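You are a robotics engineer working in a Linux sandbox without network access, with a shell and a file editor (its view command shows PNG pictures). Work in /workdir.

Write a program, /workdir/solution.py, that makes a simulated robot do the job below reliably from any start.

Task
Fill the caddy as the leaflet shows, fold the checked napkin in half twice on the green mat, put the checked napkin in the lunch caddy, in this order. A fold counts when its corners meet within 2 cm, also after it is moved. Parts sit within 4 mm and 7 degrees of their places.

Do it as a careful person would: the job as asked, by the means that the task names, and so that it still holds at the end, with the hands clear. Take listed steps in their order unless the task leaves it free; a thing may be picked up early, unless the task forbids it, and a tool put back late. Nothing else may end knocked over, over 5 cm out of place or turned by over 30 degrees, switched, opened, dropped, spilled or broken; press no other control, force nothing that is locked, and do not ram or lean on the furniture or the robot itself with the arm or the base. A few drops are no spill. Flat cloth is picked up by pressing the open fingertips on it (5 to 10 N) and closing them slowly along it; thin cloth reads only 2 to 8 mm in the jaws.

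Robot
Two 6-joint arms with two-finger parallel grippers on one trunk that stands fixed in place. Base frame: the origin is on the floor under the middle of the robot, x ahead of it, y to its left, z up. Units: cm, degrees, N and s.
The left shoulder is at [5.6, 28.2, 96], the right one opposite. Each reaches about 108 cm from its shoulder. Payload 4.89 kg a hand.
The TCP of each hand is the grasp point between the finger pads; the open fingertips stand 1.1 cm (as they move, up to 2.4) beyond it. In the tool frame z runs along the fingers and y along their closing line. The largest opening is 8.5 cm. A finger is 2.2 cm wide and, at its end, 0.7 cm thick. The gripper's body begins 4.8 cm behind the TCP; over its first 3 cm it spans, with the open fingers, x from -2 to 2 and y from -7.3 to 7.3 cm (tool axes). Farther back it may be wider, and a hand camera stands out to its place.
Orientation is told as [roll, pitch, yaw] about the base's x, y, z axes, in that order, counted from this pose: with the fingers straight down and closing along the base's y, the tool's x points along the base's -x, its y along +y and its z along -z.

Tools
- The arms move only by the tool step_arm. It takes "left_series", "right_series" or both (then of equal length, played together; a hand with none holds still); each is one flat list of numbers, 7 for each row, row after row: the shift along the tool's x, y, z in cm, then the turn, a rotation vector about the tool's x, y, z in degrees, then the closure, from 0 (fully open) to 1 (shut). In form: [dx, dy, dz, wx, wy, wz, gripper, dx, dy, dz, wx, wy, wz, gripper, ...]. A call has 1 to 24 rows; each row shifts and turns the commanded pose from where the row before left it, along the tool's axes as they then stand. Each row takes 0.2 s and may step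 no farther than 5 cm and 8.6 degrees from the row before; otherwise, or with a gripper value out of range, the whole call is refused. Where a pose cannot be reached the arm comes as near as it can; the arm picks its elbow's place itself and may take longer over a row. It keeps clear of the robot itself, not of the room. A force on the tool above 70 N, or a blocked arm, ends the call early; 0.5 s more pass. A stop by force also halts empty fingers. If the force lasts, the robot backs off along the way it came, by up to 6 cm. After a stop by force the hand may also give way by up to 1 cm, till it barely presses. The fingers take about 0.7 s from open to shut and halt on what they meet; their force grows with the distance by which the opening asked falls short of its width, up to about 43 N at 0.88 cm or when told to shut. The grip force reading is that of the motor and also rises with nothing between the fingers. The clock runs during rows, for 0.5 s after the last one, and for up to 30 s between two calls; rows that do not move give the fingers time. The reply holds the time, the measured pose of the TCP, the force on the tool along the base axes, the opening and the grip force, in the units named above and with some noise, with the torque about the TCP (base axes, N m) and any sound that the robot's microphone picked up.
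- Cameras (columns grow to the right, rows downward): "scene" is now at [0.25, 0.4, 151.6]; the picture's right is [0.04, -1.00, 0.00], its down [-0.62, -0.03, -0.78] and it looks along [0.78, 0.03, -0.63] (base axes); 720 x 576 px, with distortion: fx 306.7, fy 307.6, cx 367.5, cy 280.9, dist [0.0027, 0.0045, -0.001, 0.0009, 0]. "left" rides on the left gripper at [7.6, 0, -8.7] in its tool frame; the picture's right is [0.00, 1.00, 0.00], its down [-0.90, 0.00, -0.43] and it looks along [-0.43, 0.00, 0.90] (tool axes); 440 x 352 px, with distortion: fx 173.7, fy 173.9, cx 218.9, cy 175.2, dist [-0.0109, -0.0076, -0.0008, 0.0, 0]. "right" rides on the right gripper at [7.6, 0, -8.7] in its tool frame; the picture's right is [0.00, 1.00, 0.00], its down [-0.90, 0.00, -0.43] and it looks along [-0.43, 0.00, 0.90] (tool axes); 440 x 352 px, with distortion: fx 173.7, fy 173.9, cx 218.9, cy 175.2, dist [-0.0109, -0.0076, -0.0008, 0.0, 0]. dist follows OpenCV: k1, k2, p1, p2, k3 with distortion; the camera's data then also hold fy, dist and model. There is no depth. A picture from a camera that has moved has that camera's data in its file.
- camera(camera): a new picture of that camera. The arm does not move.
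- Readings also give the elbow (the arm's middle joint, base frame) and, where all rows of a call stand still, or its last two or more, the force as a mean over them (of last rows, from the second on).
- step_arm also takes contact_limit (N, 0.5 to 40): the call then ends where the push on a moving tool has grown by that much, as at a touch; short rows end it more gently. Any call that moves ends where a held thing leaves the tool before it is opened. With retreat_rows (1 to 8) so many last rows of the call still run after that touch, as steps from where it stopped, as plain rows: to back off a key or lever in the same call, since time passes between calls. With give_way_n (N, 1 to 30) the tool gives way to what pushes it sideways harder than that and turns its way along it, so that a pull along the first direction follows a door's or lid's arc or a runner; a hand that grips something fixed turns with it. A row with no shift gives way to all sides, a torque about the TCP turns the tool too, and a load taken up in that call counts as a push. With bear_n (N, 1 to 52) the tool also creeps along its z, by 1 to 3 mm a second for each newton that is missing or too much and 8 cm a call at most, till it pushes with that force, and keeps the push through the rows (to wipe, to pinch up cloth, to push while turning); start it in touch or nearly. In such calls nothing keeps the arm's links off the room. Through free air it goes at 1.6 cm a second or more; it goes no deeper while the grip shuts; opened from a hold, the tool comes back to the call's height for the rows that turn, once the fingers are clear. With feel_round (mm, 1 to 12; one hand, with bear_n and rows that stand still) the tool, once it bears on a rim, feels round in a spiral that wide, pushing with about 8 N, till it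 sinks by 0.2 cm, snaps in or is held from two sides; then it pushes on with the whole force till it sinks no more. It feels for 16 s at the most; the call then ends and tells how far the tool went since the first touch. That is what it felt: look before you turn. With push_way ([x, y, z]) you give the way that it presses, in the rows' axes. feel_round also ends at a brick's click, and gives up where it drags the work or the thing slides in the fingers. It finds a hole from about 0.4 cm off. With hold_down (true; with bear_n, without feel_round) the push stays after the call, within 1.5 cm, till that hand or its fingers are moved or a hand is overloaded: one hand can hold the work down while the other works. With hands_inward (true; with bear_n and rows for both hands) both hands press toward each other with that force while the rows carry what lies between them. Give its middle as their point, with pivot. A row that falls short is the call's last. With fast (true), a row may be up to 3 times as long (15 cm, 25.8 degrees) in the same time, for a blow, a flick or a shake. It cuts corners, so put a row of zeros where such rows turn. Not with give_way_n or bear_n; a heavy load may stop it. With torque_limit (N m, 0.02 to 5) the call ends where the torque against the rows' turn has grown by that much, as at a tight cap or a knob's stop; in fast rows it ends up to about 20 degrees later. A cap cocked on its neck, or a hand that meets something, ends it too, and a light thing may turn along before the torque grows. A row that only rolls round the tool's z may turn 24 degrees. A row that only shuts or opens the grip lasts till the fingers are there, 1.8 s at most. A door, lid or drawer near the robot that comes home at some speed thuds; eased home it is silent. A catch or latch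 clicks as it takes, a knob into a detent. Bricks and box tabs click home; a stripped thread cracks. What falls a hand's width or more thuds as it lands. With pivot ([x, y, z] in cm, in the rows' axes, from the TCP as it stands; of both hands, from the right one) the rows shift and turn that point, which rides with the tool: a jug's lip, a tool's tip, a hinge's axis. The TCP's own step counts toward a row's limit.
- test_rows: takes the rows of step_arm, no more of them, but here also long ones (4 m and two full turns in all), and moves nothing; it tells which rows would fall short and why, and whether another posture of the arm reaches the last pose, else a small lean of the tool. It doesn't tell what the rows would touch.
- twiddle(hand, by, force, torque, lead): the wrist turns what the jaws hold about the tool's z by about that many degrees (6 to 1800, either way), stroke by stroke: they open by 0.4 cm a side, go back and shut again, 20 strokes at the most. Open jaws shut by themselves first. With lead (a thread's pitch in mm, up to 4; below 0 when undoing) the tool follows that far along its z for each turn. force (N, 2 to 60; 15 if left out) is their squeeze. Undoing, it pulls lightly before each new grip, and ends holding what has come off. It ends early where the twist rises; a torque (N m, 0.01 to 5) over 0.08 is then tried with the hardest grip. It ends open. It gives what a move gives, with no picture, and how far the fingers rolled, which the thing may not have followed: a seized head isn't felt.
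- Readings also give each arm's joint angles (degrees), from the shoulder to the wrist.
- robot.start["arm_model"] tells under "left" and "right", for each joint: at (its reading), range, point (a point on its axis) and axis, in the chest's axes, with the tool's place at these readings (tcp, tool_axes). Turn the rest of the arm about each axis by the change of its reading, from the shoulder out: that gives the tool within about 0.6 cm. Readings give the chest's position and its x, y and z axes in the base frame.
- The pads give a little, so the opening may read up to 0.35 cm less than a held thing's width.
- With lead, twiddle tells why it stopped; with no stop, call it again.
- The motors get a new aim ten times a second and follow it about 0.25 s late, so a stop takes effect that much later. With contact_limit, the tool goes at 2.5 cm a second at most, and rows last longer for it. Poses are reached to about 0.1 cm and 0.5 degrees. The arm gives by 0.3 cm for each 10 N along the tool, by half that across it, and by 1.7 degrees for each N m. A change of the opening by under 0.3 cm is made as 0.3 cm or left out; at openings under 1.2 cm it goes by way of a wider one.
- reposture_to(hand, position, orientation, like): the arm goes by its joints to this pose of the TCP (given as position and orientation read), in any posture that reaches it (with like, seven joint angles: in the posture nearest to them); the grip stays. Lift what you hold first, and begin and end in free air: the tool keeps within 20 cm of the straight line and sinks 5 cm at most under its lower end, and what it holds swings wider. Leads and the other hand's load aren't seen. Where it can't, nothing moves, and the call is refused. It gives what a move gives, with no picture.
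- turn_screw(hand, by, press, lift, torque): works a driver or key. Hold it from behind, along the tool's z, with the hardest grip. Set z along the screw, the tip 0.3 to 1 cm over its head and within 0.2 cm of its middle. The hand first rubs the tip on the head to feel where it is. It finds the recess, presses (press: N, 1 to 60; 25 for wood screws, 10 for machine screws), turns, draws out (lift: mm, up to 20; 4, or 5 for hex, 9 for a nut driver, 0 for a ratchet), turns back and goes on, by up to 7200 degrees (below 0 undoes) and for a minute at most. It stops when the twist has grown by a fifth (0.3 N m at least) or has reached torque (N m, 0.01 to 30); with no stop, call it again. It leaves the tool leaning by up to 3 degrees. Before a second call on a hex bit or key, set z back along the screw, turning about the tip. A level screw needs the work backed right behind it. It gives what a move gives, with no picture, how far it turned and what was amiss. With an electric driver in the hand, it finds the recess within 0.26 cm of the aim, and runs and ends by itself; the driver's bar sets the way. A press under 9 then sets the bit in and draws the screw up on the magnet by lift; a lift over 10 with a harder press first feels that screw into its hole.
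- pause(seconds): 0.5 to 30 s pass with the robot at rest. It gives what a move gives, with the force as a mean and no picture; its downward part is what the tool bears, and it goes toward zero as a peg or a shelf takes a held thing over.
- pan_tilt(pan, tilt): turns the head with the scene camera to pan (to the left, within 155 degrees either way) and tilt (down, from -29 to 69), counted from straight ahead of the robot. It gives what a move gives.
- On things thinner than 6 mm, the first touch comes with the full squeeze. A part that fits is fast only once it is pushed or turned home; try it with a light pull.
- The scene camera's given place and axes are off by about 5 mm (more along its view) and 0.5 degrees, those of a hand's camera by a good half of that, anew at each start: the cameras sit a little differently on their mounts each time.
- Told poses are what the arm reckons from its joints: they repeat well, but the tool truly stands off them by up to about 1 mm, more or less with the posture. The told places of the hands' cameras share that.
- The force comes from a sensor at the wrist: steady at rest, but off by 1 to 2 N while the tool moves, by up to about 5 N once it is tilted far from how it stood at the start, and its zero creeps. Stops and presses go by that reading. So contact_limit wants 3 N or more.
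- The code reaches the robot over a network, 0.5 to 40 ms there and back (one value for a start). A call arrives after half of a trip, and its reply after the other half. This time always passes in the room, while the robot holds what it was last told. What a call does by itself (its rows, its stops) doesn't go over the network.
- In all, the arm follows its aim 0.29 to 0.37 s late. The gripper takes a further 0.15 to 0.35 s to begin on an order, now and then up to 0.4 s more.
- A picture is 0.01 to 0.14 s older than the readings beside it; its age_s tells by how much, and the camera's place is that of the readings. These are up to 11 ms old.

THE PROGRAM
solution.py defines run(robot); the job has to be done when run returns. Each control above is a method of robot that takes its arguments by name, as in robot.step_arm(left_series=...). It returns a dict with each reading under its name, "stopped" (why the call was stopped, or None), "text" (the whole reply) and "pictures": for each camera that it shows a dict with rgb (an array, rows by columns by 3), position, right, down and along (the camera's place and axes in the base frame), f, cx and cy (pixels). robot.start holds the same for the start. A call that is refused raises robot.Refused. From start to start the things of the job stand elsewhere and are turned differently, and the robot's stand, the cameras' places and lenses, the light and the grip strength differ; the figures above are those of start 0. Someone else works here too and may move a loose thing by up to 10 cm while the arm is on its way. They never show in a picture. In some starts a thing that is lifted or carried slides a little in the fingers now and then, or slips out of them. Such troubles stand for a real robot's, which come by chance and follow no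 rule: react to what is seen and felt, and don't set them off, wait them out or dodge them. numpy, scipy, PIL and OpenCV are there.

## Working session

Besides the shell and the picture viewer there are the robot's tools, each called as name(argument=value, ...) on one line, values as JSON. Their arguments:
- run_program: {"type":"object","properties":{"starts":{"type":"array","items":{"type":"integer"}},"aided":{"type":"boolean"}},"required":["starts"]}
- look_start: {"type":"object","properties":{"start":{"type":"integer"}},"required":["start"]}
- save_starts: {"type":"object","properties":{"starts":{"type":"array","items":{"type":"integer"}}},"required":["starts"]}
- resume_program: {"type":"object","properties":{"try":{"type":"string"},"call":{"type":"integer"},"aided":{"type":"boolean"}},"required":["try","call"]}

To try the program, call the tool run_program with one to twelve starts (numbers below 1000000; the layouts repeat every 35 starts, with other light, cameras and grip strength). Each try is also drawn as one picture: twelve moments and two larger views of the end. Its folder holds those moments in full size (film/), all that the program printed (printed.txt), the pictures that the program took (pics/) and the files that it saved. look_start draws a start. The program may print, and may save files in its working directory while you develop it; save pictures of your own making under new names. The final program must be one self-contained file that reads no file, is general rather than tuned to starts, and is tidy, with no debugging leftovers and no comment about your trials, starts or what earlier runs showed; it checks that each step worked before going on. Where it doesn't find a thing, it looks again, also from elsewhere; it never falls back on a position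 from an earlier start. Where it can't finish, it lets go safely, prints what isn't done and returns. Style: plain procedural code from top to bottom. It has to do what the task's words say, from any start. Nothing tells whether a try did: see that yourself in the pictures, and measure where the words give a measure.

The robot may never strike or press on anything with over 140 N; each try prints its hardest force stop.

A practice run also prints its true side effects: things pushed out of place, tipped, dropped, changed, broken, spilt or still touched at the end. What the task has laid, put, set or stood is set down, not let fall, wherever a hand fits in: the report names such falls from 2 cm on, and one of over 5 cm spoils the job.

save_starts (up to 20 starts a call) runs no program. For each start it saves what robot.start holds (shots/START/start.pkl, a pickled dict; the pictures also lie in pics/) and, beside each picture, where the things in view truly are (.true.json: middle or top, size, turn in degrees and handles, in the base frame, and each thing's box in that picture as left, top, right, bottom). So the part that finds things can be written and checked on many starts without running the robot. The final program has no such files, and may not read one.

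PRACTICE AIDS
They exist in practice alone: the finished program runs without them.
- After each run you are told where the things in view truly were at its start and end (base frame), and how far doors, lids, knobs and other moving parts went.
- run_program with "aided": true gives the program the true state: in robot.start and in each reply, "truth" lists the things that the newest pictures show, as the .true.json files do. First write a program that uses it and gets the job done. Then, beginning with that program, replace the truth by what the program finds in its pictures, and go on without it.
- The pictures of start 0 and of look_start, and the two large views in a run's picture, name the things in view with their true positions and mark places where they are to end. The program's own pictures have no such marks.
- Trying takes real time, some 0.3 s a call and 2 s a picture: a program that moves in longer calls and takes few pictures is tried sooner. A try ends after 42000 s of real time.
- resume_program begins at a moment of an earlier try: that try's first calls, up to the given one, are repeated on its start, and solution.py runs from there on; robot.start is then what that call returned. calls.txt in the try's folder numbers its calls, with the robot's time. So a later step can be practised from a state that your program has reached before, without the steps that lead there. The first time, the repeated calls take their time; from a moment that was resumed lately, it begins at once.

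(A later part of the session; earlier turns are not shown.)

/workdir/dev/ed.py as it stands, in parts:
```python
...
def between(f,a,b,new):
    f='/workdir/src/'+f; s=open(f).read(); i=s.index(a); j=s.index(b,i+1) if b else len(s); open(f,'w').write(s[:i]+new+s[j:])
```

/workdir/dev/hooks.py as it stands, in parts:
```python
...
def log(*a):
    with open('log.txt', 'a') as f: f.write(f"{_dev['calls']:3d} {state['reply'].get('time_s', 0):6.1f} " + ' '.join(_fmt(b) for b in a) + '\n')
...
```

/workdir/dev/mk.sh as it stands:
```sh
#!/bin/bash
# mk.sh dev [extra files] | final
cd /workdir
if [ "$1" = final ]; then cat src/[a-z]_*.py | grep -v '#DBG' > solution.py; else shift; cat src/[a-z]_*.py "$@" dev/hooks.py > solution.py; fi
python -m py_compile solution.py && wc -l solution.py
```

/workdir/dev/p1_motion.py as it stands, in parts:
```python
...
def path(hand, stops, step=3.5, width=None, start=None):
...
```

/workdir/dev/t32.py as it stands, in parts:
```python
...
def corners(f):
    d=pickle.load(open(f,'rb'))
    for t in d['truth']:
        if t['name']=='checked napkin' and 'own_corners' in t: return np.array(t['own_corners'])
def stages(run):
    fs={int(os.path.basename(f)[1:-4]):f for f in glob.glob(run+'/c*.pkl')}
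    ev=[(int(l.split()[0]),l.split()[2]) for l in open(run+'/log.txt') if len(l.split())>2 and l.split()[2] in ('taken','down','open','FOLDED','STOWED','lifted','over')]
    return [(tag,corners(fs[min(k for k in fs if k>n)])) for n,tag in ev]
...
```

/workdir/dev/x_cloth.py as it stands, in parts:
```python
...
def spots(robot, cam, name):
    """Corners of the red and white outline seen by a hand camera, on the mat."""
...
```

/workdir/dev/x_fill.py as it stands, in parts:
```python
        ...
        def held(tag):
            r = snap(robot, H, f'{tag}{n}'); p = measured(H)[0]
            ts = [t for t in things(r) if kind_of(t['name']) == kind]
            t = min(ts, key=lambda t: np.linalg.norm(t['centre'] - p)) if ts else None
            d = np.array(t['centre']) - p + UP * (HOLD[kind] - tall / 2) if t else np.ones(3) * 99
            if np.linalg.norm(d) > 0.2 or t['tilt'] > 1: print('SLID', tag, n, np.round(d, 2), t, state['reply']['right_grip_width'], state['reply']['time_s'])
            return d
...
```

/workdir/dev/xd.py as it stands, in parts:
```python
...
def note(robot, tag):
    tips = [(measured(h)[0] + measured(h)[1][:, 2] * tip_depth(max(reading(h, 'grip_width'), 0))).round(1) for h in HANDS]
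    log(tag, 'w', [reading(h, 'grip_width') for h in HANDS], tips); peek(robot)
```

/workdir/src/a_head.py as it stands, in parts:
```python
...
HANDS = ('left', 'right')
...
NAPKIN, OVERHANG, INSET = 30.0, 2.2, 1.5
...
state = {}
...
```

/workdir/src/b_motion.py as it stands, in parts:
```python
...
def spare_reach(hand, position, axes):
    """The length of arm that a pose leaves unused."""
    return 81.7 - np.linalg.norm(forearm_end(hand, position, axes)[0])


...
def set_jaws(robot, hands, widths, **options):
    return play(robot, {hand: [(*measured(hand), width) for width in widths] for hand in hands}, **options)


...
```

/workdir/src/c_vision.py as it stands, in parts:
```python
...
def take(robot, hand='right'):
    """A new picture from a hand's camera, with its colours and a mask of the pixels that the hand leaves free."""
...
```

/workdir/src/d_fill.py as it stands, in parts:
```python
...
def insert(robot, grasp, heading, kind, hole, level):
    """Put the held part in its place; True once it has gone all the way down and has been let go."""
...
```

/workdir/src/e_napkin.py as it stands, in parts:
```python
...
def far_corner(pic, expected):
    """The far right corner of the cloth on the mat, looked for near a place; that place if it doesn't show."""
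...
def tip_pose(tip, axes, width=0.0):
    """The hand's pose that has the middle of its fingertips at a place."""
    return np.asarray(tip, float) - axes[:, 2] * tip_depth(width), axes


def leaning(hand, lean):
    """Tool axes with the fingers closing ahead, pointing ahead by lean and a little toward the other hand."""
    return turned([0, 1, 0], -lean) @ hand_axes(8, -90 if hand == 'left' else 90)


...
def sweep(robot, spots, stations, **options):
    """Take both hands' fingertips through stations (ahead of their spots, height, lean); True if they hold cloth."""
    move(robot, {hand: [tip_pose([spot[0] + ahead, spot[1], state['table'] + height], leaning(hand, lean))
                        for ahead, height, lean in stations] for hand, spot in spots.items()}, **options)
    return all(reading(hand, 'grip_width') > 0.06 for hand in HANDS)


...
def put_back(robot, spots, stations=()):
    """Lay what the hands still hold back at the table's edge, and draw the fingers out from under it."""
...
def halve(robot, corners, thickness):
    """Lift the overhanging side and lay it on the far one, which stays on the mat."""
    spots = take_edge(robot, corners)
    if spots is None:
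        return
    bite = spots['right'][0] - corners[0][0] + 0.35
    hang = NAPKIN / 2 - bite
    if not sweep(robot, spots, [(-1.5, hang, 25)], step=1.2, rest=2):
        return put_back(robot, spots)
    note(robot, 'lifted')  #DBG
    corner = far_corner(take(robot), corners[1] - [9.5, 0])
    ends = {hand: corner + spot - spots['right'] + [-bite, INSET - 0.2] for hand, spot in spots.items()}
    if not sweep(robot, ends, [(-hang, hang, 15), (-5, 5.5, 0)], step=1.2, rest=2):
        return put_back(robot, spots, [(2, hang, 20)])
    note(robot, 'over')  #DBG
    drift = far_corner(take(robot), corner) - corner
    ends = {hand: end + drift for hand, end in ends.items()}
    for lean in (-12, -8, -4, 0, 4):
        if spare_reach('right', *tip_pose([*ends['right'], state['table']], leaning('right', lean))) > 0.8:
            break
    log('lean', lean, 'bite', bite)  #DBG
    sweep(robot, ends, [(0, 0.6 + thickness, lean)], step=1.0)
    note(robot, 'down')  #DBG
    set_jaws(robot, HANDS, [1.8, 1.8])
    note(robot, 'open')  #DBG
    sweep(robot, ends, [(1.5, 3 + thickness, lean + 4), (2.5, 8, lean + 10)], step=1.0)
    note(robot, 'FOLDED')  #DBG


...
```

```bash
cd /workdir; python dev/t32.py runs/033_*; cat dev/xd.py dev/hooks.py; ls runs | tail -15
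```

```text
495 [-0.3 -0.5 -0.5  0.1] [-0.4  0.0 -0.5  0.1  0.0  0.8  0.1  0.7] [ 0.4 -0.2  0.4  0.1  0.2 -0.4  0.2 -0.7  0.9]
497 [-0.3 -0.5 -0.8  0.2] [-0.2  0.8 -0.6  0.2 -0.2  0.5  0.2  1.1] [ 0.5 -0.8  0.7 -0.1  0.1 -0.4 -0.1 -1.1  1.3]
499 [-0.1 -0.3 -0.7 -0.1] [-0.3  1.5 -0.8  1.0  0.1  0.3  0.6  0.8] [ 0.6 -1.4  0.6 -0.6  0.0 -0.3  0.0 -1.1  2.0]
500 [-0.1 -0.2 -0.4 -0.1] [-0.7 -0.2 -0.6 -0.3  0.2  0.4  0.1  0.5] [ 0.5  0.1  0.6  0.5 -0.1 -0.3 -0.2 -0.7  1.1]
502 [-0.1 -0.3 -0.5  0.3] [-0.7  0.5 -0.7  0.2  0.1  0.2  0.1  0.5] [ 0.8 -0.1  0.7  0.0 -0.2 -0.6 -0.1 -0.7  1.6]
503 [-0.4 -0.3 -0.8  0.3] [-1.0  0.7 -1.0  0.5  0.2  0.9  0.2  1.1] [ 1.2 -0.8  1.0 -0.2  0.0 -0.6  0.2 -1.2  1.9]
504 [-0.3 -0.1 -0.5  0.0] [ 0.0  0.5  0.1  0.4  0.3  0.4  0.2  0.5] [ 0.1 -0.8  0.9 -0.2  0.3 -0.2 -0.5 -0.8  1.6]
505 [-0.1 -0.5 -0.6  0.0] [-0.7  0.2 -1.1 -0.2 -0.1  0.3  0.3  0.7] [ 1.0 -0.3  0.9  0.3  0.0 -0.2  0.1 -0.8  1.1]
506 [-0.3 -0.2 -0.8  0.1] [-0.6  0.5 -0.7  0.3  0.1  0.5  0.2  0.7] [ 0.6 -0.7  0.5 -0.1 -0.1 -0.2  0.0 -0.8  1.0]
507 [-0.3 -0.4 -0.8  0.0] [-1.3  0.3 -1.1  0.1  0.1  0.6 -0.1  0.8] [ 1.4 -0.4  1.1  0.0 -0.1 -0.3  0.2 -0.7  1.5]
509 [-0.1 -0.3 -0.7 -0.1] [ 0.5  0.0  0.4 -0.1  0.3  0.4  0.4  0.5] [-0.5 -0.1 -0.4  0.3  0.1 -0.3  0.0 -0.7  0.8]
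510 [-0.2 -0.6 -0.5  0.0] [ 0.3 -0.5  0.2 -0.4  0.3  0.8  0.4  0.7] [-0.5  0.3  0.0  1.0  0.4 -0.3 -0.1 -1.0  1.4]
1down mean [-2.42 -0.43 -2.82  0.12] sd [ 0.11  0.10  0.11  0.08]
1fold mean [-0.22 -0.35 -0.63  0.06] sd [ 0.11  0.14  0.14  0.14]
2down mean [-2.76  0.34 -2.67  0.18  0.08  0.49 -0.00  0.65] sd [ 0.63  0.55  0.66  0.44  0.13  0.19  0.06  0.21]
2fold mean [-0.43  0.36 -0.53  0.15  0.12  0.51  0.23  0.72] sd [ 0.50  0.50  0.48  0.37  0.15  0.21  0.17  0.20]
3taken mean [ 0.32 -0.28  0.36  0.19 -0.11 -0.38 -0.15 -0.86  1.17] sd [ 0.42  0.46  0.38  0.35  0.10  0.15  0.13  0.17  0.25]
3stowed mean [ 0.51 -0.43  0.58  0.08  0.05 -0.34 -0.03 -0.86  1.35] sd [ 0.56  0.46  0.41  0.39  0.17  0.13  0.19  0.18  0.36]


def peek(robot, cam='scene'):
    robot.camera(camera=cam)
def note(robot, tag):
    tips = [(measured(h)[0] + measured(h)[1][:, 2] * tip_depth(max(reading(h, 'grip_width'), 0))).round(1) for h in HANDS]
    log(tag, 'w', [reading(h, 'grip_width') for h in HANDS], tips); peek(robot)


# ---- development hooks
import pickle as _pickle, time as _time
np.set_printoptions(precision=2, suppress=True, linewidth=200)
_KIND = {'enamel cup': 'cup', 'oil bottle': 'oil', 'salt shaker': 'salt', 'pepper shaker': 'pepper', 'dill shaker': 'dill', 'match safe': 'matches'}
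_dev = {'calls': 0, 'truth': [], 'file': None}
def _fmt(a):
    if isinstance(a, (float, np.floating)): return f'{a:.2f}'
    if isinstance(a, (tuple, list)): return '(' + ' '.join(_fmt(b) for b in a) + ')'
    return str(a)
def log(*a):
    with open('log.txt', 'a') as f: f.write(f"{_dev['calls']:3d} {state['reply'].get('time_s', 0):6.1f} " + ' '.join(_fmt(b) for b in a) + '\n')
def report_loose():
    log('LOOSE', [(k, f[:2], a[2]) for k, f, a in state['loose']])
class _Proxy:
    def __init__(s, robot): s.r = robot; s.start = robot.start; s.Refused = robot.Refused
    def __getattr__(s, name):
        def call(**k):
            _dev['calls'] += 1
            r = getattr(s.r, name)(**k)
            if name == 'camera':
                tr = r.get('truth'); tr = (tr['things'] if isinstance(tr, dict) else tr) or []
                _dev['truth'] = tr
                _pickle.dump({'pic': r['pictures'][k['camera']], 'cam': k['camera'], 'truth': tr, 'state': {a: b for a, b in state.items() if a not in ('reply', 'first views')},
                              'r': {a: b for a, b in state['reply'].items() if a not in ('pictures', 'truth')}}, open(f"c{_dev['calls']:03d}.pkl", 'wb'))
                for t in tr:
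                    if t['name'] in _KIND and 'centre' in t and k['camera'] == 'right':
                        p, A = measured('right'); d = np.array(t['centre']) - p
                        if np.linalg.norm(d) < 5.5 or t['tilt'] > 2: log('   true', _KIND[t['name']], t['centre'], 'rel', d, 'tilt', t['tilt'], 'yaw', t['yaw'])
                    if t['name'] == 'checked napkin' and state['seated'] == 9:
                        c = np.array(t['own_corners']); dd = lambda i, j: float(np.linalg.norm(c[i] - c[j]))
                        log('   true napkin', t['own_corners'], 'top', t['top_z'], 'open', t['lies_open'], 'pairs', dd(0, 3), dd(1, 2), 'all', max(dd(i, j) for i in range(4) for j in range(4)))
            else:
                heard = [l for l in r.get('text', '').split('\n') if 'thud' in l or 'click' in l or 'sound' in l]
                if heard: log('HEARD', heard)
            return r
        return call
_run = run
def run(robot):
    t = _time.time()
    try: _run(_Proxy(robot))
    finally: log('END real', _time.time() - t)
032_start424
032_start425
032_start426
033_start495
033_start497
033_start499
033_start500
033_start502
033_start503
033_start504
033_start505
033_start506
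033_start507
033_start509
033_start510
```

```bash
cd /workdir; grep -nE "far corner|lifted|over |down|taken|FOLDED|lean|true napkin" runs/033_start499/log.txt | cut -c1-260 | sed -n 1,70p
```

```text
127:145  281.8    true napkin ((77.00 43.80 74.20) (77.00 14.00 74.00) (107.00 13.90 74.00) (107.00 44.00 74.00)) top 74.40 open 1.00 pairs 30.00 30.00 all 42.43
129:153  305.1    true napkin ((77.00 43.80 74.20) (77.00 14.00 74.00) (107.00 13.90 74.00) (107.00 44.00 74.00)) top 74.40 open 1.00 pairs 30.00 30.00 all 42.43
131:156  308.8    true napkin ((77.00 43.80 74.20) (77.00 14.00 74.00) (107.00 13.90 74.00) (107.00 44.00 74.00)) top 74.40 open 1.00 pairs 30.00 30.00 all 42.43
134:165  327.2    true napkin ((56.20 33.30 74.10) (56.30 3.50 73.50) (86.30 3.40 74.00) (86.20 33.50 74.00)) top 74.40 open 1.00 pairs 30.00 30.00 all 42.43
136:168  333.6    true napkin ((56.20 33.30 74.10) (56.30 3.50 73.50) (86.30 3.40 74.00) (86.20 33.50 74.00)) top 74.40 open 1.00 pairs 30.00 30.00 all 42.43
138:171  337.8    true napkin ((56.20 33.30 74.10) (56.30 3.50 73.60) (86.30 3.40 74.00) (86.20 33.50 74.00)) top 74.40 open 1.00 pairs 30.00 30.00 all 42.43
139:172  341.3 taken w (0.21 0.17) ([58.  32.  74.3] [58.   5.  74.4])
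140:173  341.3    true napkin ((56.30 33.20 75.60) (56.30 3.70 75.70) (85.80 3.40 74.00) (85.80 33.40 74.00)) top 75.70 open 1.00 pairs 29.54 29.55 all 41.96
141:175  345.8 lifted w (0.17 0.17) ([56.4 31.9 86.9] [56.4  5.  86.8])
142:176  345.8    true napkin ((55.60 33.10 88.80) (55.60 3.70 88.80) (76.90 3.20 74.00) (77.20 33.20 74.00)) top 88.80 open 0.78 pairs 26.18 25.94 all 39.58
143:177  345.8    true napkin ((55.60 33.10 88.80) (55.60 3.70 88.80) (76.90 3.20 74.00) (77.20 33.20 74.00)) top 88.80 open 0.78 pairs 26.18 25.94 all 39.58
144:177  345.8 far corner 76.80 3.05 48 35
145:178  350.2 over w (0.17 0.17) ([69.8 31.3 79.3] [69.7  4.3 79.4])
146:179  350.2    true napkin ((69.70 32.60 81.40) (69.70 3.10 81.50) (77.40 3.20 74.00) (76.60 33.20 74.00)) top 81.50 open 0.58 pairs 10.14 10.75 all 31.78
147:180  350.2    true napkin ((69.70 32.60 81.50) (69.70 3.10 81.50) (77.40 3.20 74.00) (76.60 33.20 74.00)) top 81.50 open 0.58 pairs 10.21 10.75 all 31.78
148:180  350.2 far corner 77.30 2.90 49 36
149:180  350.2 lean -12 bite 2.00
150:181  352.9 down w (0.17 0.17) ([75.4 31.1 74.9] [75.4  4.3 74.9])
151:182  352.9    true napkin ((75.80 32.40 77.00) (75.80 3.00 77.00) (78.70 2.90 74.00) (78.10 32.90 74.00)) top 77.00 open 0.52 pairs 3.81 4.17 all 30.14
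153:184  354.9    true napkin ((76.20 31.80 77.40) (76.30 3.60 77.40) (78.70 2.90 74.00) (78.10 32.90 74.00)) top 77.40 open 0.53 pairs 4.05 4.22 all 30.01
154:185  357.5 FOLDED w (1.75 1.75) ([77.8 31.3 81.9] [77.8  4.2 81.9])
155:186  357.5    true napkin ((78.00 32.60 74.10) (78.00 2.80 74.50) (78.70 2.90 74.00) (78.10 32.90 74.00)) top 75.00 open 0.53 pairs 0.33 0.87 all 30.10
156:191  364.6    true napkin ((78.00 32.60 74.10) (78.00 2.80 74.50) (78.70 2.90 74.00) (78.10 32.90 74.00)) top 75.00 open 0.53 pairs 0.33 0.87 all 30.10
158:194  370.9    true napkin ((78.00 32.60 74.10) (78.00 2.80 74.50) (78.70 2.90 74.00) (78.10 32.90 74.00)) top 75.00 open 0.53 pairs 0.33 0.87 all 30.10
161:206  393.6    true napkin ((86.10 6.30 74.10) (56.30 5.90 73.80) (56.50 5.20 73.60) (86.40 6.20 74.00)) top 75.10 open 0.53 pairs 0.33 0.75 all 30.10
163:209  399.9    true napkin ((86.10 6.30 74.10) (56.30 5.90 73.80) (56.50 5.20 73.60) (86.40 6.20 74.00)) top 75.10 open 0.53 pairs 0.33 0.75 all 30.10
165:212  404.1    true napkin ((86.10 6.30 74.10) (56.30 5.90 73.80) (56.50 5.20 73.60) (86.40 6.20 74.00)) top 75.10 open 0.53 pairs 0.33 0.75 all 30.10
166:213  407.7 taken w (0.17 0.21) ([57.9 18.7 73.9] [58.   6.5 74.4])
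167:214  407.7    true napkin ((85.20 8.20 74.10) (56.20 6.10 75.80) (56.40 5.40 75.60) (85.40 8.00 74.00)) top 75.90 open 0.51 pairs 0.30 0.75 all 29.32
168:216  412.2 lifted w (0.17 0.17) ([56.5 18.8 86.9] [56.5  6.5 86.7])
169:217  412.2    true napkin ((76.60 6.40 74.10) (55.60 6.00 88.70) (55.60 5.30 88.50) (76.70 6.20 74.00)) top 89.00 open 0.37 pairs 0.24 0.73 all 25.72
170:218  412.2    true napkin ((76.60 6.40 74.10) (55.60 6.00 88.70) (55.60 5.30 88.50) (76.70 6.20 74.00)) top 89.00 open 0.37 pairs 0.24 0.73 all 25.72
171:218  412.2 far corner 76.65 5.96 48 35
172:219  416.5 over w (0.17 0.17) ([69.4 19.6 79.3] [69.4  7.3 79.3])
173:220  416.5    true napkin ((76.40 6.40 74.10) (69.50 6.80 81.50) (69.50 6.10 81.30) (76.50 6.10 74.00)) top 81.70 open 0.27 pairs 0.33 0.73 all 10.28
174:221  416.5    true napkin ((76.40 6.40 74.10) (69.50 6.80 81.50) (69.50 6.10 81.30) (76.50 6.10 74.00)) top 81.70 open 0.27 pairs 0.33 0.73 all 10.28
175:221  416.5 far corner 76.55 5.96 49 36
176:221  416.5 lean -12 bite 2.13
177:222  419.1 down w (0.17 0.17) ([74.4 19.5 75.2] [74.5  7.3 75.3])
178:223  419.1    true napkin ((77.30 5.30 74.10) (74.90 6.80 77.40) (74.90 6.10 77.20) (77.20 5.00 74.00)) top 77.60 open 0.26 pairs 0.33 0.73 all 4.48
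180:225  420.6    true napkin ((77.30 5.30 74.00) (75.50 7.00 77.10) (75.30 6.20 76.80) (77.20 5.00 74.00)) top 77.70 open 0.27 pairs 0.32 0.88 all 4.06
181:226  423.2 FOLDED w (1.75 1.75) ([76.9 19.6 81.9] [76.9  7.3 81.9])
182:227  423.2    true napkin ((77.30 5.30 74.00) (77.00 6.80 74.80) (76.40 6.00 74.70) (77.20 5.00 74.00)) top 76.80 open 0.27 pairs 0.32 1.00 all 1.98
183:232  430.8    true napkin ((77.30 5.30 74.00) (77.00 6.80 74.80) (76.40 6.00 74.70) (77.20 5.00 74.00)) top 76.80 open 0.27 pairs 0.32 1.00 all 1.98
185:235  439.1    true napkin ((77.30 5.30 74.00) (77.00 6.80 74.80) (76.40 6.00 74.70) (77.20 5.00 74.00)) top 76.80 open 0.27 pairs 0.32 1.00 all 1.98
188:247  463.4    true napkin ((56.40 20.70 73.60) (56.70 19.30 74.10) (57.20 20.30 74.10) (56.40 21.10 73.60)) top 76.90 open 0.27 pairs 0.40 1.12 all 1.89
190:250  469.7    true napkin ((56.40 20.70 73.60) (56.70 19.30 74.10) (57.20 20.30 74.10) (56.40 21.10 73.60)) top 76.90 open 0.27 pairs 0.40 1.12 all 1.89
192:253  473.9    true napkin ((56.40 20.70 73.60) (56.70 19.30 74.20) (57.10 20.30 74.10) (56.40 21.10 73.60)) top 76.90 open 0.27 pairs 0.40 1.08 all 1.92
194:254  477.5 taken w (0.24 0.17) ([58.  19.6 74.5] [58.   7.2 74.4])
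195:255  477.5    true napkin ((56.40 20.70 75.60) (56.70 19.40 75.40) (57.00 20.40 75.20) (56.40 20.90 75.60)) top 76.90 open 0.26 pairs 0.20 1.06 all 1.54
197:257  483.0 lifted w (0.21 0.17) ([60.4 19.7 92.7] [60.3  7.2 92.7])
198:258  483.0    true napkin ((59.80 20.80 94.50) (59.90 19.50 94.10) (60.10 20.50 93.80) (59.80 21.10 94.40)) top 94.90 open 0.07 pairs 0.32 1.06 all 1.63
199:259  483.0    true napkin ((59.80 20.80 94.50) (59.90 19.50 94.10) (60.10 20.50 93.80) (59.80 21.10 94.40)) top 94.90 open 0.07 pairs 0.32 1.06 all 1.63
201:260  488.0 over w (0.21 0.17) ([82.5 -6.8 92.6] [ 82.4 -19.5  92.7])
202:261  488.0    true napkin ((81.80 -5.70 94.40) (82.00 -7.00 94.10) (82.10 -6.00 93.70) (81.80 -5.40 94.30)) top 94.80 open 0.07 pairs 0.32 1.08 all 1.62
203:262  493.2 down w (0.21 0.17) ([69.6 -6.9 75.8] [ 69.6 -19.5  75.8])
204:263  493.2    true napkin ((68.80 -5.80 77.50) (69.00 -7.10 77.20) (69.20 -6.10 76.80) (68.80 -5.50 77.50)) top 77.90 open 0.21 pairs 0.30 1.10 all 1.64
206:266  497.7    true napkin ((66.70 -5.90 74.70) (67.30 -7.30 75.40) (67.30 -6.20 75.40) (66.70 -5.60 74.60)) top 77.80 open 0.24 pairs 0.32 1.10 all 1.97
207:271  506.6    true napkin ((66.70 -5.90 74.70) (67.30 -7.30 75.40) (67.30 -6.20 75.40) (66.70 -5.60 74.60)) top 77.80 open 0.24 pairs 0.32 1.10 all 1.97
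```

```bash
cd /workdir; cat > dev/t33.py <<'E'
import sys; sys.path.insert(0,'dev')
from t32 import *
for run in sys.argv[1:]:
    st=stages(run)
    get=lambda tag,k:[c for t,c in st if t==tag][k]
    l,o,d,f=[get(t,1) for t in ('lifted','over','down','FOLDED')]
    l1,o1,d1,f1=[get(t,0) for t in ('lifted','over','down','FOLDED')]
    print(run[-3:],'f1 lying o->d',(d1-o1)[[2,3],:2].ravel(),' f2 lying l->o',(o-l)[[0,3],:2].ravel(),'o->d',(d-o)[[0,3],:2].ravel(),'d->f',(f-d)[[0,3],:2].ravel(),'held d->f',(f-d)[[1,2],:2].ravel())
E
python dev/t33.py runs/033_*; ls runs/033_start499 | head -30; ls runs/033_start499/pics | tail -30
```

```text
495 f1 lying o->d [ 1.4 -0.2  1.6 -0.2]  f2 lying l->o [ 0.2  0.1  0.1  0.0] o->d [ 1.2  0.3  0.9  0.0] d->f [ 0.0  0.0  0.0  0.0] held d->f [ 2.1  0.2  2.0  0.0]
497 f1 lying o->d [ 1.6 -0.2  1.6 -0.2]  f2 lying l->o [ 0.4  0.2  0.3  0.1] o->d [ 1.5 -0.3  1.3 -0.4] d->f [ 0.0  0.0  0.0  0.0] held d->f [ 2.4  0.0  2.1 -0.3]
499 f1 lying o->d [ 1.3 -0.3  1.5 -0.3]  f2 lying l->o [-0.2  0.0 -0.2 -0.1] o->d [ 0.9 -1.1  0.7 -1.1] d->f [ 0.0  0.0  0.0  0.0] held d->f [ 2.1  0.0  1.5 -0.1]
500 f1 lying o->d [ 1.1 -0.1  0.8 -0.1]  f2 lying l->o [ 0.2  0.1  0.1  0.0] o->d [ 1.6  0.3  1.5  0.3] d->f [-0.1  0.0 -0.1  0.0] held d->f [ 2.6  0.1  2.6  0.0]
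502 f1 lying o->d [ 0.9 -0.1  1.2 -0.1]  f2 lying l->o [ 0.4  0.1  0.2  0.0] o->d [ 1.3 -0.2  1.3 -0.2] d->f [ 0.0  0.0  0.0  0.0] held d->f [ 2.1  0.1  2.0  0.0]
503 f1 lying o->d [ 1.3 -0.4  2.3 -0.4]  f2 lying l->o [ 0.3  0.1  0.4  0.1] o->d [ 1.5 -0.6  1.4 -0.7] d->f [ 0.0  0.0  0.0  0.0] held d->f [ 2.0  0.1  1.7 -0.1]
504 f1 lying o->d [ 0.8 -0.2  1.1 -0.1]  f2 lying l->o [-0.3 -0.2 -0.4 -0.2] o->d [ 0.8 -0.4  0.7 -0.4] d->f [ 0.0  0.0 -0.1  0.0] held d->f [ 2.3  0.0  2.1  0.0]
505 f1 lying o->d [ 1.2 -0.2  1.5 -0.2]  f2 lying l->o [ 0.3  0.2  0.0  0.0] o->d [ 2.2  0.4  2.0  0.4] d->f [ 0.0  0.0  0.1  0.0] held d->f [ 3.1  0.3  2.8  0.3]
506 f1 lying o->d [ 1.2 -0.3  1.6 -0.4]  f2 lying l->o [ 0.0 -0.1 -0.1  0.0] o->d [ 1.6 -0.3  1.5 -0.4] d->f [ 0.0  0.0  0.0  0.0] held d->f [ 2.2 -0.3  2.0 -0.2]
507 f1 lying o->d [ 1.4 -0.3  1.4 -0.3]  f2 lying l->o [ 0.1  0.1  0.1  0.0] o->d [ 2.4  0.2  2.1  0.1] d->f [ 0.0  0.1 -0.1  0.0] held d->f [ 2.5 -0.2  2.6  0.1]
509 f1 lying o->d [ 0.8 -0.2  0.8 -0.2]  f2 lying l->o [ 0.7  0.3  0.4  0.1] o->d [ 0.2  0.0  0.1 -0.1] d->f [ 0.0 -0.1  0.0  0.0] held d->f [ 2.3  0.0  2.0  0.1]
510 f1 lying o->d [ 1.4 -0.2  1.7 -0.2]  f2 lying l->o [-0.4 -0.3 -0.6 -0.3] o->d [ 0.7  0.2  0.5  0.0] d->f [ 0.2  0.2 -0.1  0.0] held d->f [ 2.4  0.1  2.0 -0.2]
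c003.pkl
c005.pkl
c007.pkl
c009.pkl
c011.pkl
c013.pkl
c015.pkl
c017.pkl
c019.pkl
c021.pkl
c023.pkl
c025.pkl
c027.pkl
c031.pkl
c036.pkl
c038.pkl
c040.pkl
c044.pkl
c050.pkl
c052.pkl
c054.pkl
c059.pkl
c064.pkl
c066.pkl
c068.pkl
c072.pkl
c077.pkl
c079.pkl
c081.pkl
c085.pkl
258_scene.json
258_scene.png
260_scene.json
260_scene.png
262_scene.json
262_scene.png
267_right.json
267_right.png
270_left.json
270_left.png
283_right.json
283_right.png
287_right.json
287_right.png
290_right.json
290_right.png
292_scene.json
292_scene.png
295_scene.json
295_scene.png
296_right.json
296_right.png
298_scene.json
298_scene.png
300_scene.json
300_scene.png
303_scene.json
303_scene.png
308_right.json
308_right.png
```

```bash
cd /workdir; cat > dev/t34.py <<'E'
import sys; sys.path.insert(0,'dev')
from t32 import *
R=[[],[]]
for run in sys.argv[1:]:
    st=stages(run)
    L=open(run+'/log.txt').read().split('\n')
    num=lambda l:[float(x) for x in re.findall(r'-?\d+\.\d*',l)]
    downs=[np.array(num(l)[3:]).reshape(2,3) for l in L if ' down w' in l]
    takens=[np.array(num(l)[3:]).reshape(2,3) for l in L if ' taken w' in l]
    bites=[(int(l.split()[3]),float(l.split()[-1])) for l in L if ' lean ' in l and 'bite' in l]
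    get=lambda tag,k:[c for t,c in st if t==tag][k]
    out=[]
    for k,(hl,hr) in enumerate(((0,1),(1,2))):
        f=get('FOLDED',k); t=get('taken',k); d=get('down',k)
        if k==1: held=[(f[1]+f[2])/2]*2; tk=[(t[1]+t[2])/2]*2; tipl=downs[k][1]
        else: held=[f[0],f[1]]; tk=[t[0],t[1]]; tipl=downs[k][0]
        r=np.r_[held[0][0]-tipl[0]-bites[k][1],held[1][0]-downs[k][1][0]-bites[k][1],held[1][1]-downs[k][1][1],takens[k][1][0]-tk[1][0]-bites[k][1],bites[k][1],bites[k][0],d[hr][2]-74]
        R[k].append(r); out.append(r)
    print(run[-3:],*out)
np.set_printoptions(precision=2)
for r in R: print(np.mean(r,0),np.std(r,0))
E
python dev/t34.py runs/033_*
```

```text
495 [  0.7   1.0  -1.3  -0.2   1.7 -12.0   2.9] [  0.5   0.5  -0.8  -0.3   2.1 -12.0   3.7]
497 [  0.9   0.8  -1.3  -0.3   1.6 -12.0   2.6] [  0.7   0.7  -1.0  -0.2   2.0 -12.0   3.6]
499 [  0.6   0.6  -1.5  -0.3   2.0 -12.0   3.0] [  0.1   0.1  -0.9  -0.4   2.1 -12.0   3.2]
500 [  0.6   0.5  -1.5  -0.4   2.1 -12.0   3.2] [  0.9   0.9  -1.1  -0.5   2.1 -12.0   3.3]
502 [  0.8   0.6  -1.1  -0.4   2.1 -12.0   3.1] [  0.4   0.4  -1.0  -0.8   2.1 -12.0   3.1]
503 [  1.0   0.5  -1.2  -0.3   1.7 -12.0   2.7] [  0.3   0.3  -0.8  -0.3   1.8 -12.0   3.3]
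504 [  0.4   0.4  -1.2  -0.4   2.3 -12.0   3.4] [  0.8   0.8  -0.8  -0.1   1.8 -12.0   3.4]
505 [ 17.9   6.1  21.5  -0.4   1.9 -12.0   2.9] [  0.2   0.2   1.4  -0.3   2.3 -12.0   3.9]
506 [  0.6   0.5  -1.2  -0.4   2.1 -12.0   3.0] [  0.7   0.7  -0.8  -0.2   1.8 -12.0   3.3]
507 [  0.7   0.5  -1.5  -0.2   2.0 -12.0   3.1] [  1.0   1.0  -0.6  -0.1   2.0 -12.0   3.5]
509 [  0.3   0.3  -1.5  -0.6   2.6 -12.0   3.6] [  0.6   0.6  -1.2  -0.4   1.9 -12.0   3.1]
510 [  0.8   1.1  -1.5  -0.2   1.7 -12.0   3.0] [  0.7   0.7  -1.3  -0.4   2.0 -12.0   3.5]
[  2.12   1.08   0.56  -0.33   1.98 -12.00   3.04] [ 4.78  1.52  6.32  0.12  0.29  0.00  0.26]
[  0.57   0.57  -0.76  -0.34   2.00 -12.00   3.41] [ 0.27  0.27  0.67  0.18  0.15  0.00  0.23]
```

```bash
cd /workdir; ls dev; cp -r src dev/src_old4; python - <<'E'
exec(open('/workdir/dev/ed.py').read())
between('e_napkin.py',"    corner = far_corner(take(robot), corners[1] - [9.5, 0])","    set_jaws(robot, HANDS, [1.8, 1.8])",'''    corner = far_corner(take(robot), corners[1] - [9.5, 0])
    offsets = {hand: spot - spots['right'] + [-bite, INSET - 0.3] for hand, spot in spots.items()}
    if not sweep(robot, {hand: corner + offsets[hand] for hand in HANDS}, [(-hang, hang, 15), (-5, 5.5, 0)], step=1.2, rest=2):
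        return put_back(robot, spots, [(2, hang, 20)])
    note(robot, 'over')  #DBG
    for ahead in (0.3, -0.6, -0.6):
        corner = far_corner(take(robot), corner)
        ends = {hand: corner + offsets[hand] + [ahead, 0] for hand in HANDS}
        for lean in (-12, -8, -4, 0, 4):
            if spare_reach('right', *tip_pose([*ends['right'], state['table']], leaning('right', lean))) > 0.8:
                break
        sweep(robot, ends, [(0, 0.6 + thickness, lean)], step=1.0, rest=2)
        note(robot, 'step')  #DBG
    log('lean', lean, 'bite', bite)  #DBG
    note(robot, 'down')  #DBG
''')
E
cat dev/ed.py; sed -n '/^def halve/,/^def fold_napkin/p' src/e_napkin.py; dev/mk.sh dev dev/xd.py
```

```text
a.png
b.png
base.py
c.png
colstat.py
crop.py
ed.py
ev.sh
final_027.py
fitdims.py
harness.py
hooks.py
kin.py
last.py
lib.py
mk.sh
moments
mont.py
nlog.py
ortho.py
p1_motion.py
prof.py
rl.sh
src_old1
src_old2
src_old3
stage.py
stage2.py
summ.py
t.py
t1.py
t10.py
t11.py
t12.py
t13.py
t14.py
t15.py
t16.py
t17.py
t18.py
t19.py
t2.py
t20.py
t21.py
t22.py
t23.py
t24.py
t25.py
t26.py
t27.py
t28.py
t29.py
t3.py
t30.py
t31.py
t32.py
t33.py
t34.py
t4.py
t5.py
t6.py
t7.py
t8.py
t9.py
tray_shades.pkl
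x0.py
x1.py
x2.py
x3.py
x4.py
x5.py
x6.py
x_cloth.py
x_fill.py
x_pinch.py
x_run.py
xd.py
xp.py
xt.py
xt1.py
xt2.py
xt3.py
zoom.py
def sub(f,a,b):
    f='/workdir/src/'+f; s=open(f).read(); assert s.count(a)==1,(f,a,s.count(a)); open(f,'w').write(s.replace(a,b))
def between(f,a,b,new):
    f='/workdir/src/'+f; s=open(f).read(); i=s.index(a); j=s.index(b,i+1) if b else len(s); open(f,'w').write(s[:i]+new+s[j:])
def halve(robot, corners, thickness):
    """Lift the overhanging side and lay it on the far one, which stays on the mat."""
    spots = take_edge(robot, corners)
    if spots is None:
        return
    bite = spots['right'][0] - corners[0][0] + 0.35
    hang = NAPKIN / 2 - bite
    if not sweep(robot, spots, [(-1.5, hang, 25)], step=1.2, rest=2):
        return put_back(robot, spots)
    note(robot, 'lifted')  #DBG
    corner = far_corner(take(robot), corners[1] - [9.5, 0])
    offsets = {hand: spot - spots['right'] + [-bite, INSET - 0.3] for hand, spot in spots.items()}
    if not sweep(robot, {hand: corner + offsets[hand] for hand in HANDS}, [(-hang, hang, 15), (-5, 5.5, 0)], step=1.2, rest=2):
        return put_back(robot, spots, [(2, hang, 20)])
    note(robot, 'over')  #DBG
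    for ahead in (0.3, -0.6, -0.6):
        corner = far_corner(take(robot), corner)
        ends = {hand: corner + offsets[hand] + [ahead, 0] for hand in HANDS}
        for lean in (-12, -8, -4, 0, 4):
            if spare_reach('right', *tip_pose([*ends['right'], state['table']], leaning('right', lean))) > 0.8:
                break
        sweep(robot, ends, [(0, 0.6 + thickness, lean)], step=1.0, rest=2)
        note(robot, 'step')  #DBG
    log('lean', lean, 'bite', bite)  #DBG
    note(robot, 'down')  #DBG
    set_jaws(robot, HANDS, [1.8, 1.8])
    note(robot, 'open')  #DBG
    sweep(robot, ends, [(1.5, 3 + thickness, lean + 4), (2.5, 8, lean + 10)], step=1.0)
    note(robot, 'FOLDED')  #DBG


def fold_napkin(robot):
1636 solution.py
```

run_program(starts=[511,513,517], aided=true)

```text
start 511: the program ran to its end; ended at 491 s after 278 calls; force stops 0; side effects: none; picture: runs/034_start511/film.png
truly, at the start (base frame, cm): salt shaker middle [65.7, 3.4, 77.3], turned -80.0 degrees; pepper shaker middle [88.5, 4.8, 77.3], turned -79.0 degrees; dill shaker middle [77.3, 11.8, 77.3], turned -94.0 degrees; match safe middle [71.0, -40.0, 77.8], turned -90.0 degrees; oil bottle middle [81.3, -30.5, 78.8], turned -117.0 degrees; enamel cup middle [69.0, 13.9, 76.5], turned -95.0 degrees; enamel cup middle [77.8, 3.6, 76.5], turned -86.0 degrees; enamel cup middle [68.3, -33.0, 76.5], turned -116.0 degrees; enamel cup middle [80.8, -38.3, 76.5], turned -75.0 degrees; checked napkin middle [92.0, 28.9, 74.0], its own corners [[77.0, 43.8, 74.2], [77.0, 14.0, 74.0], [107.0, 13.9, 74.0], [107.0, 44.0, 74.0]], 100% lying open; green mat top [102.5, -1.5, 74.0], turned -90.0 degrees; lunch caddy top [74.2, -13.0, 74.6], turned -90.0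 degrees; lunch caddy middle [80.5, -13.0, 76.0], turned -90.0 degrees
truly, at the end (base frame, cm): salt shaker middle [88.4, -5.0, 77.9], turned -80.0 degrees; pepper shaker middle [88.3, -10.3, 77.9], turned -80.0 degrees; dill shaker middle [88.4, -15.8, 77.9], turned -97.0 degrees; match safe middle [88.5, -21.1, 78.4], turned -90.0 degrees; oil bottle middle [94.5, -20.4, 79.4], turned -117.0 degrees; enamel cup middle [94.5, -5.7, 77.1], turned -95.0 degrees; enamel cup middle [94.6, -13.0, 81.2], turned -102.0 degrees; enamel cup middle [94.5, -5.7, 81.2], turned -86.0 degrees; enamel cup middle [94.6, -13.1, 77.1], turned -106.0 degrees; checked napkin middle [73.5, -12.5, 75.1], its own corners [[66.6, -6.0, 74.7], [67.0, -6.3, 74.7], [67.2, -5.4, 74.6], [66.6, -5.6, 74.6]], 24% lying open; green mat top [102.5, -1.5, 74.0], turned -90.0 degrees; lunch caddy top [74.2, -13.0, 74.6], turned -90.0 degrees; lunch caddy middle [80.5, -13.0, 76.0], turned -90.0 degrees; nylon washer middle [94.0, 52.0, 76.9], turned 180.0 degrees; wing nut middle [94.0, 47.0, 76.9], turned -10.0 degrees; axle spacer middle [94.0, 57.0, 76.7], turned 180.0 degrees
Done.

start 513: the program ran to its end; ended at 480 s after 279 calls; force stops 0; side effects: none; picture: runs/034_start513/film.png
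truly, at the start (base frame, cm): salt shaker middle [67.0, 3.5, 77.3], turned -105.0 degrees; pepper shaker middle [90.9, 2.7, 77.3], turned -90.0 degrees; dill shaker middle [79.6, 11.7, 77.3], turned -95.0 degrees; match safe middle [67.8, -39.1, 77.8], turned -127.0 degrees; oil bottle middle [78.7, -32.7, 78.8], turned -103.0 degrees; enamel cup middle [69.6, 13.2, 76.5], turned -93.0 degrees; enamel cup middle [76.1, 4.1, 76.5], turned -96.0 degrees; enamel cup middle [71.6, -31.2, 76.5], turned -81.0 degrees; enamel cup middle [79.2, -39.5, 76.5], turned -91.0 degrees; checked napkin middle [92.0, 28.9, 74.0], its own corners [[77.0, 43.8, 74.2], [77.0, 14.0, 74.0], [107.0, 13.9, 74.0], [107.0, 44.0, 74.0]], 100% lying open; green mat top [102.5, -1.5, 74.0], turned -90.0 degrees; lunch caddy top [74.2, -13.0, 74.6], turned -90.0 degrees; lunch caddy middle [80.5, -13.0, 76.0], turned -90.0 degrees
truly, at the end (base frame, cm): salt shaker middle [88.4, -4.9, 77.9], turned -105.0 degrees; pepper shaker middle [88.4, -10.3, 77.9], turned -75.0 degrees; dill shaker middle [88.5, -15.6, 77.9], turned -96.0 degrees; match safe middle [88.4, -21.1, 78.4], turned -127.0 degrees; oil bottle middle [94.6, -20.4, 79.4], turned -103.0 degrees; enamel cup middle [94.5, -5.6, 77.1], turned -93.0 degrees; enamel cup middle [94.5, -5.6, 81.2], turned -136.0 degrees; enamel cup middle [94.5, -13.0, 77.1], turned -91.0 degrees; enamel cup middle [94.4, -13.1, 81.2], turned -105.0 degrees; checked napkin middle [74.0, -12.7, 75.1], its own corners [[67.0, -6.3, 74.7], [67.8, -6.2, 74.7], [67.7, -5.1, 74.8], [67.0, -5.7, 74.6]], 24% lying open; green mat top [102.5, -1.5, 74.0], turned -90.0 degrees; lunch caddy top [74.2, -13.0, 74.6], turned -90.0 degrees; lunch caddy middle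 [80.5, -13.0, 76.0], turned -90.0 degrees; nylon washer middle [94.0, 52.0, 76.9], turned 180.0 degrees; wing nut middle [94.0, 47.0, 76.9], turned -10.0 degrees; axle spacer middle [94.0, 57.0, 76.7], turned 180.0 degrees
Done.

start 517: the program ran to its end; ended at 514 s after 292 calls; force stops 0; side effects: none; picture: runs/034_start517/film.png
truly, at the start (base frame, cm): salt shaker middle [70.4, 6.8, 77.3], turned -86.0 degrees; pepper shaker middle [89.4, 2.9, 77.3], turned -88.0 degrees; dill shaker middle [77.8, 10.7, 77.3], turned -85.0 degrees; match safe middle [69.0, -39.2, 77.8], turned -110.0 degrees; oil bottle middle [77.3, -29.4, 78.8], turned -96.0 degrees; enamel cup middle [71.1, 14.9, 76.5], turned -78.0 degrees; enamel cup middle [78.1, 3.4, 76.5], turned -90.0 degrees; enamel cup middle [66.9, -30.1, 76.5], turned -81.0 degrees; enamel cup middle [77.6, -39.8, 76.5], turned -101.0 degrees; checked napkin middle [92.0, 29.0, 74.0], its own corners [[77.0, 43.9, 74.2], [77.0, 14.0, 74.0], [107.0, 14.0, 74.0], [107.0, 44.0, 74.0]], 100% lying open; green mat top [102.5, -1.5, 74.0], turned -90.0 degrees; lunch caddy top [74.2, -13.0, 74.6], turned -90.0 degrees; lunch caddy middle [80.5, -13.0, 76.0], turned -90.0 degrees
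truly, at the end (base frame, cm): salt shaker middle [88.4, -5.0, 77.9], turned -86.0 degrees; pepper shaker middle [88.5, -10.4, 77.9], turned -144.0 degrees; dill shaker middle [88.5, -15.8, 77.9], turned -85.0 degrees; match safe middle [88.5, -21.1, 78.4], turned -110.0 degrees; oil bottle middle [94.7, -20.3, 79.4], turned -117.0 degrees; enamel cup middle [94.5, -13.1, 77.1], turned -42.0 degrees; enamel cup middle [94.5, -13.0, 81.2], turned -130.0 degrees; enamel cup middle [94.7, -5.6, 81.2], turned -126.0 degrees; enamel cup middle [94.6, -5.7, 77.1], turned -106.0 degrees; checked napkin middle [74.2, -12.2, 75.1], its own corners [[66.6, -6.3, 74.6], [66.9, -6.3, 75.1], [66.9, -5.1, 75.1], [66.8, -5.8, 74.6]], 26% lying open; green mat top [102.5, -1.5, 74.0], turned -90.0 degrees; lunch caddy top [74.2, -13.0, 74.6], turned -90.0 degrees; lunch caddy middle [80.5, -13.0, 76.0], turned -90.0 degrees; nylon washer middle [94.0, 52.0, 76.9], turned 180.0 degrees; wing nut middle [94.0, 47.0, 76.9], turned -10.0 degrees; axle spacer middle [94.0, 57.0, 76.7], turned -180.0 degrees
Done.
```

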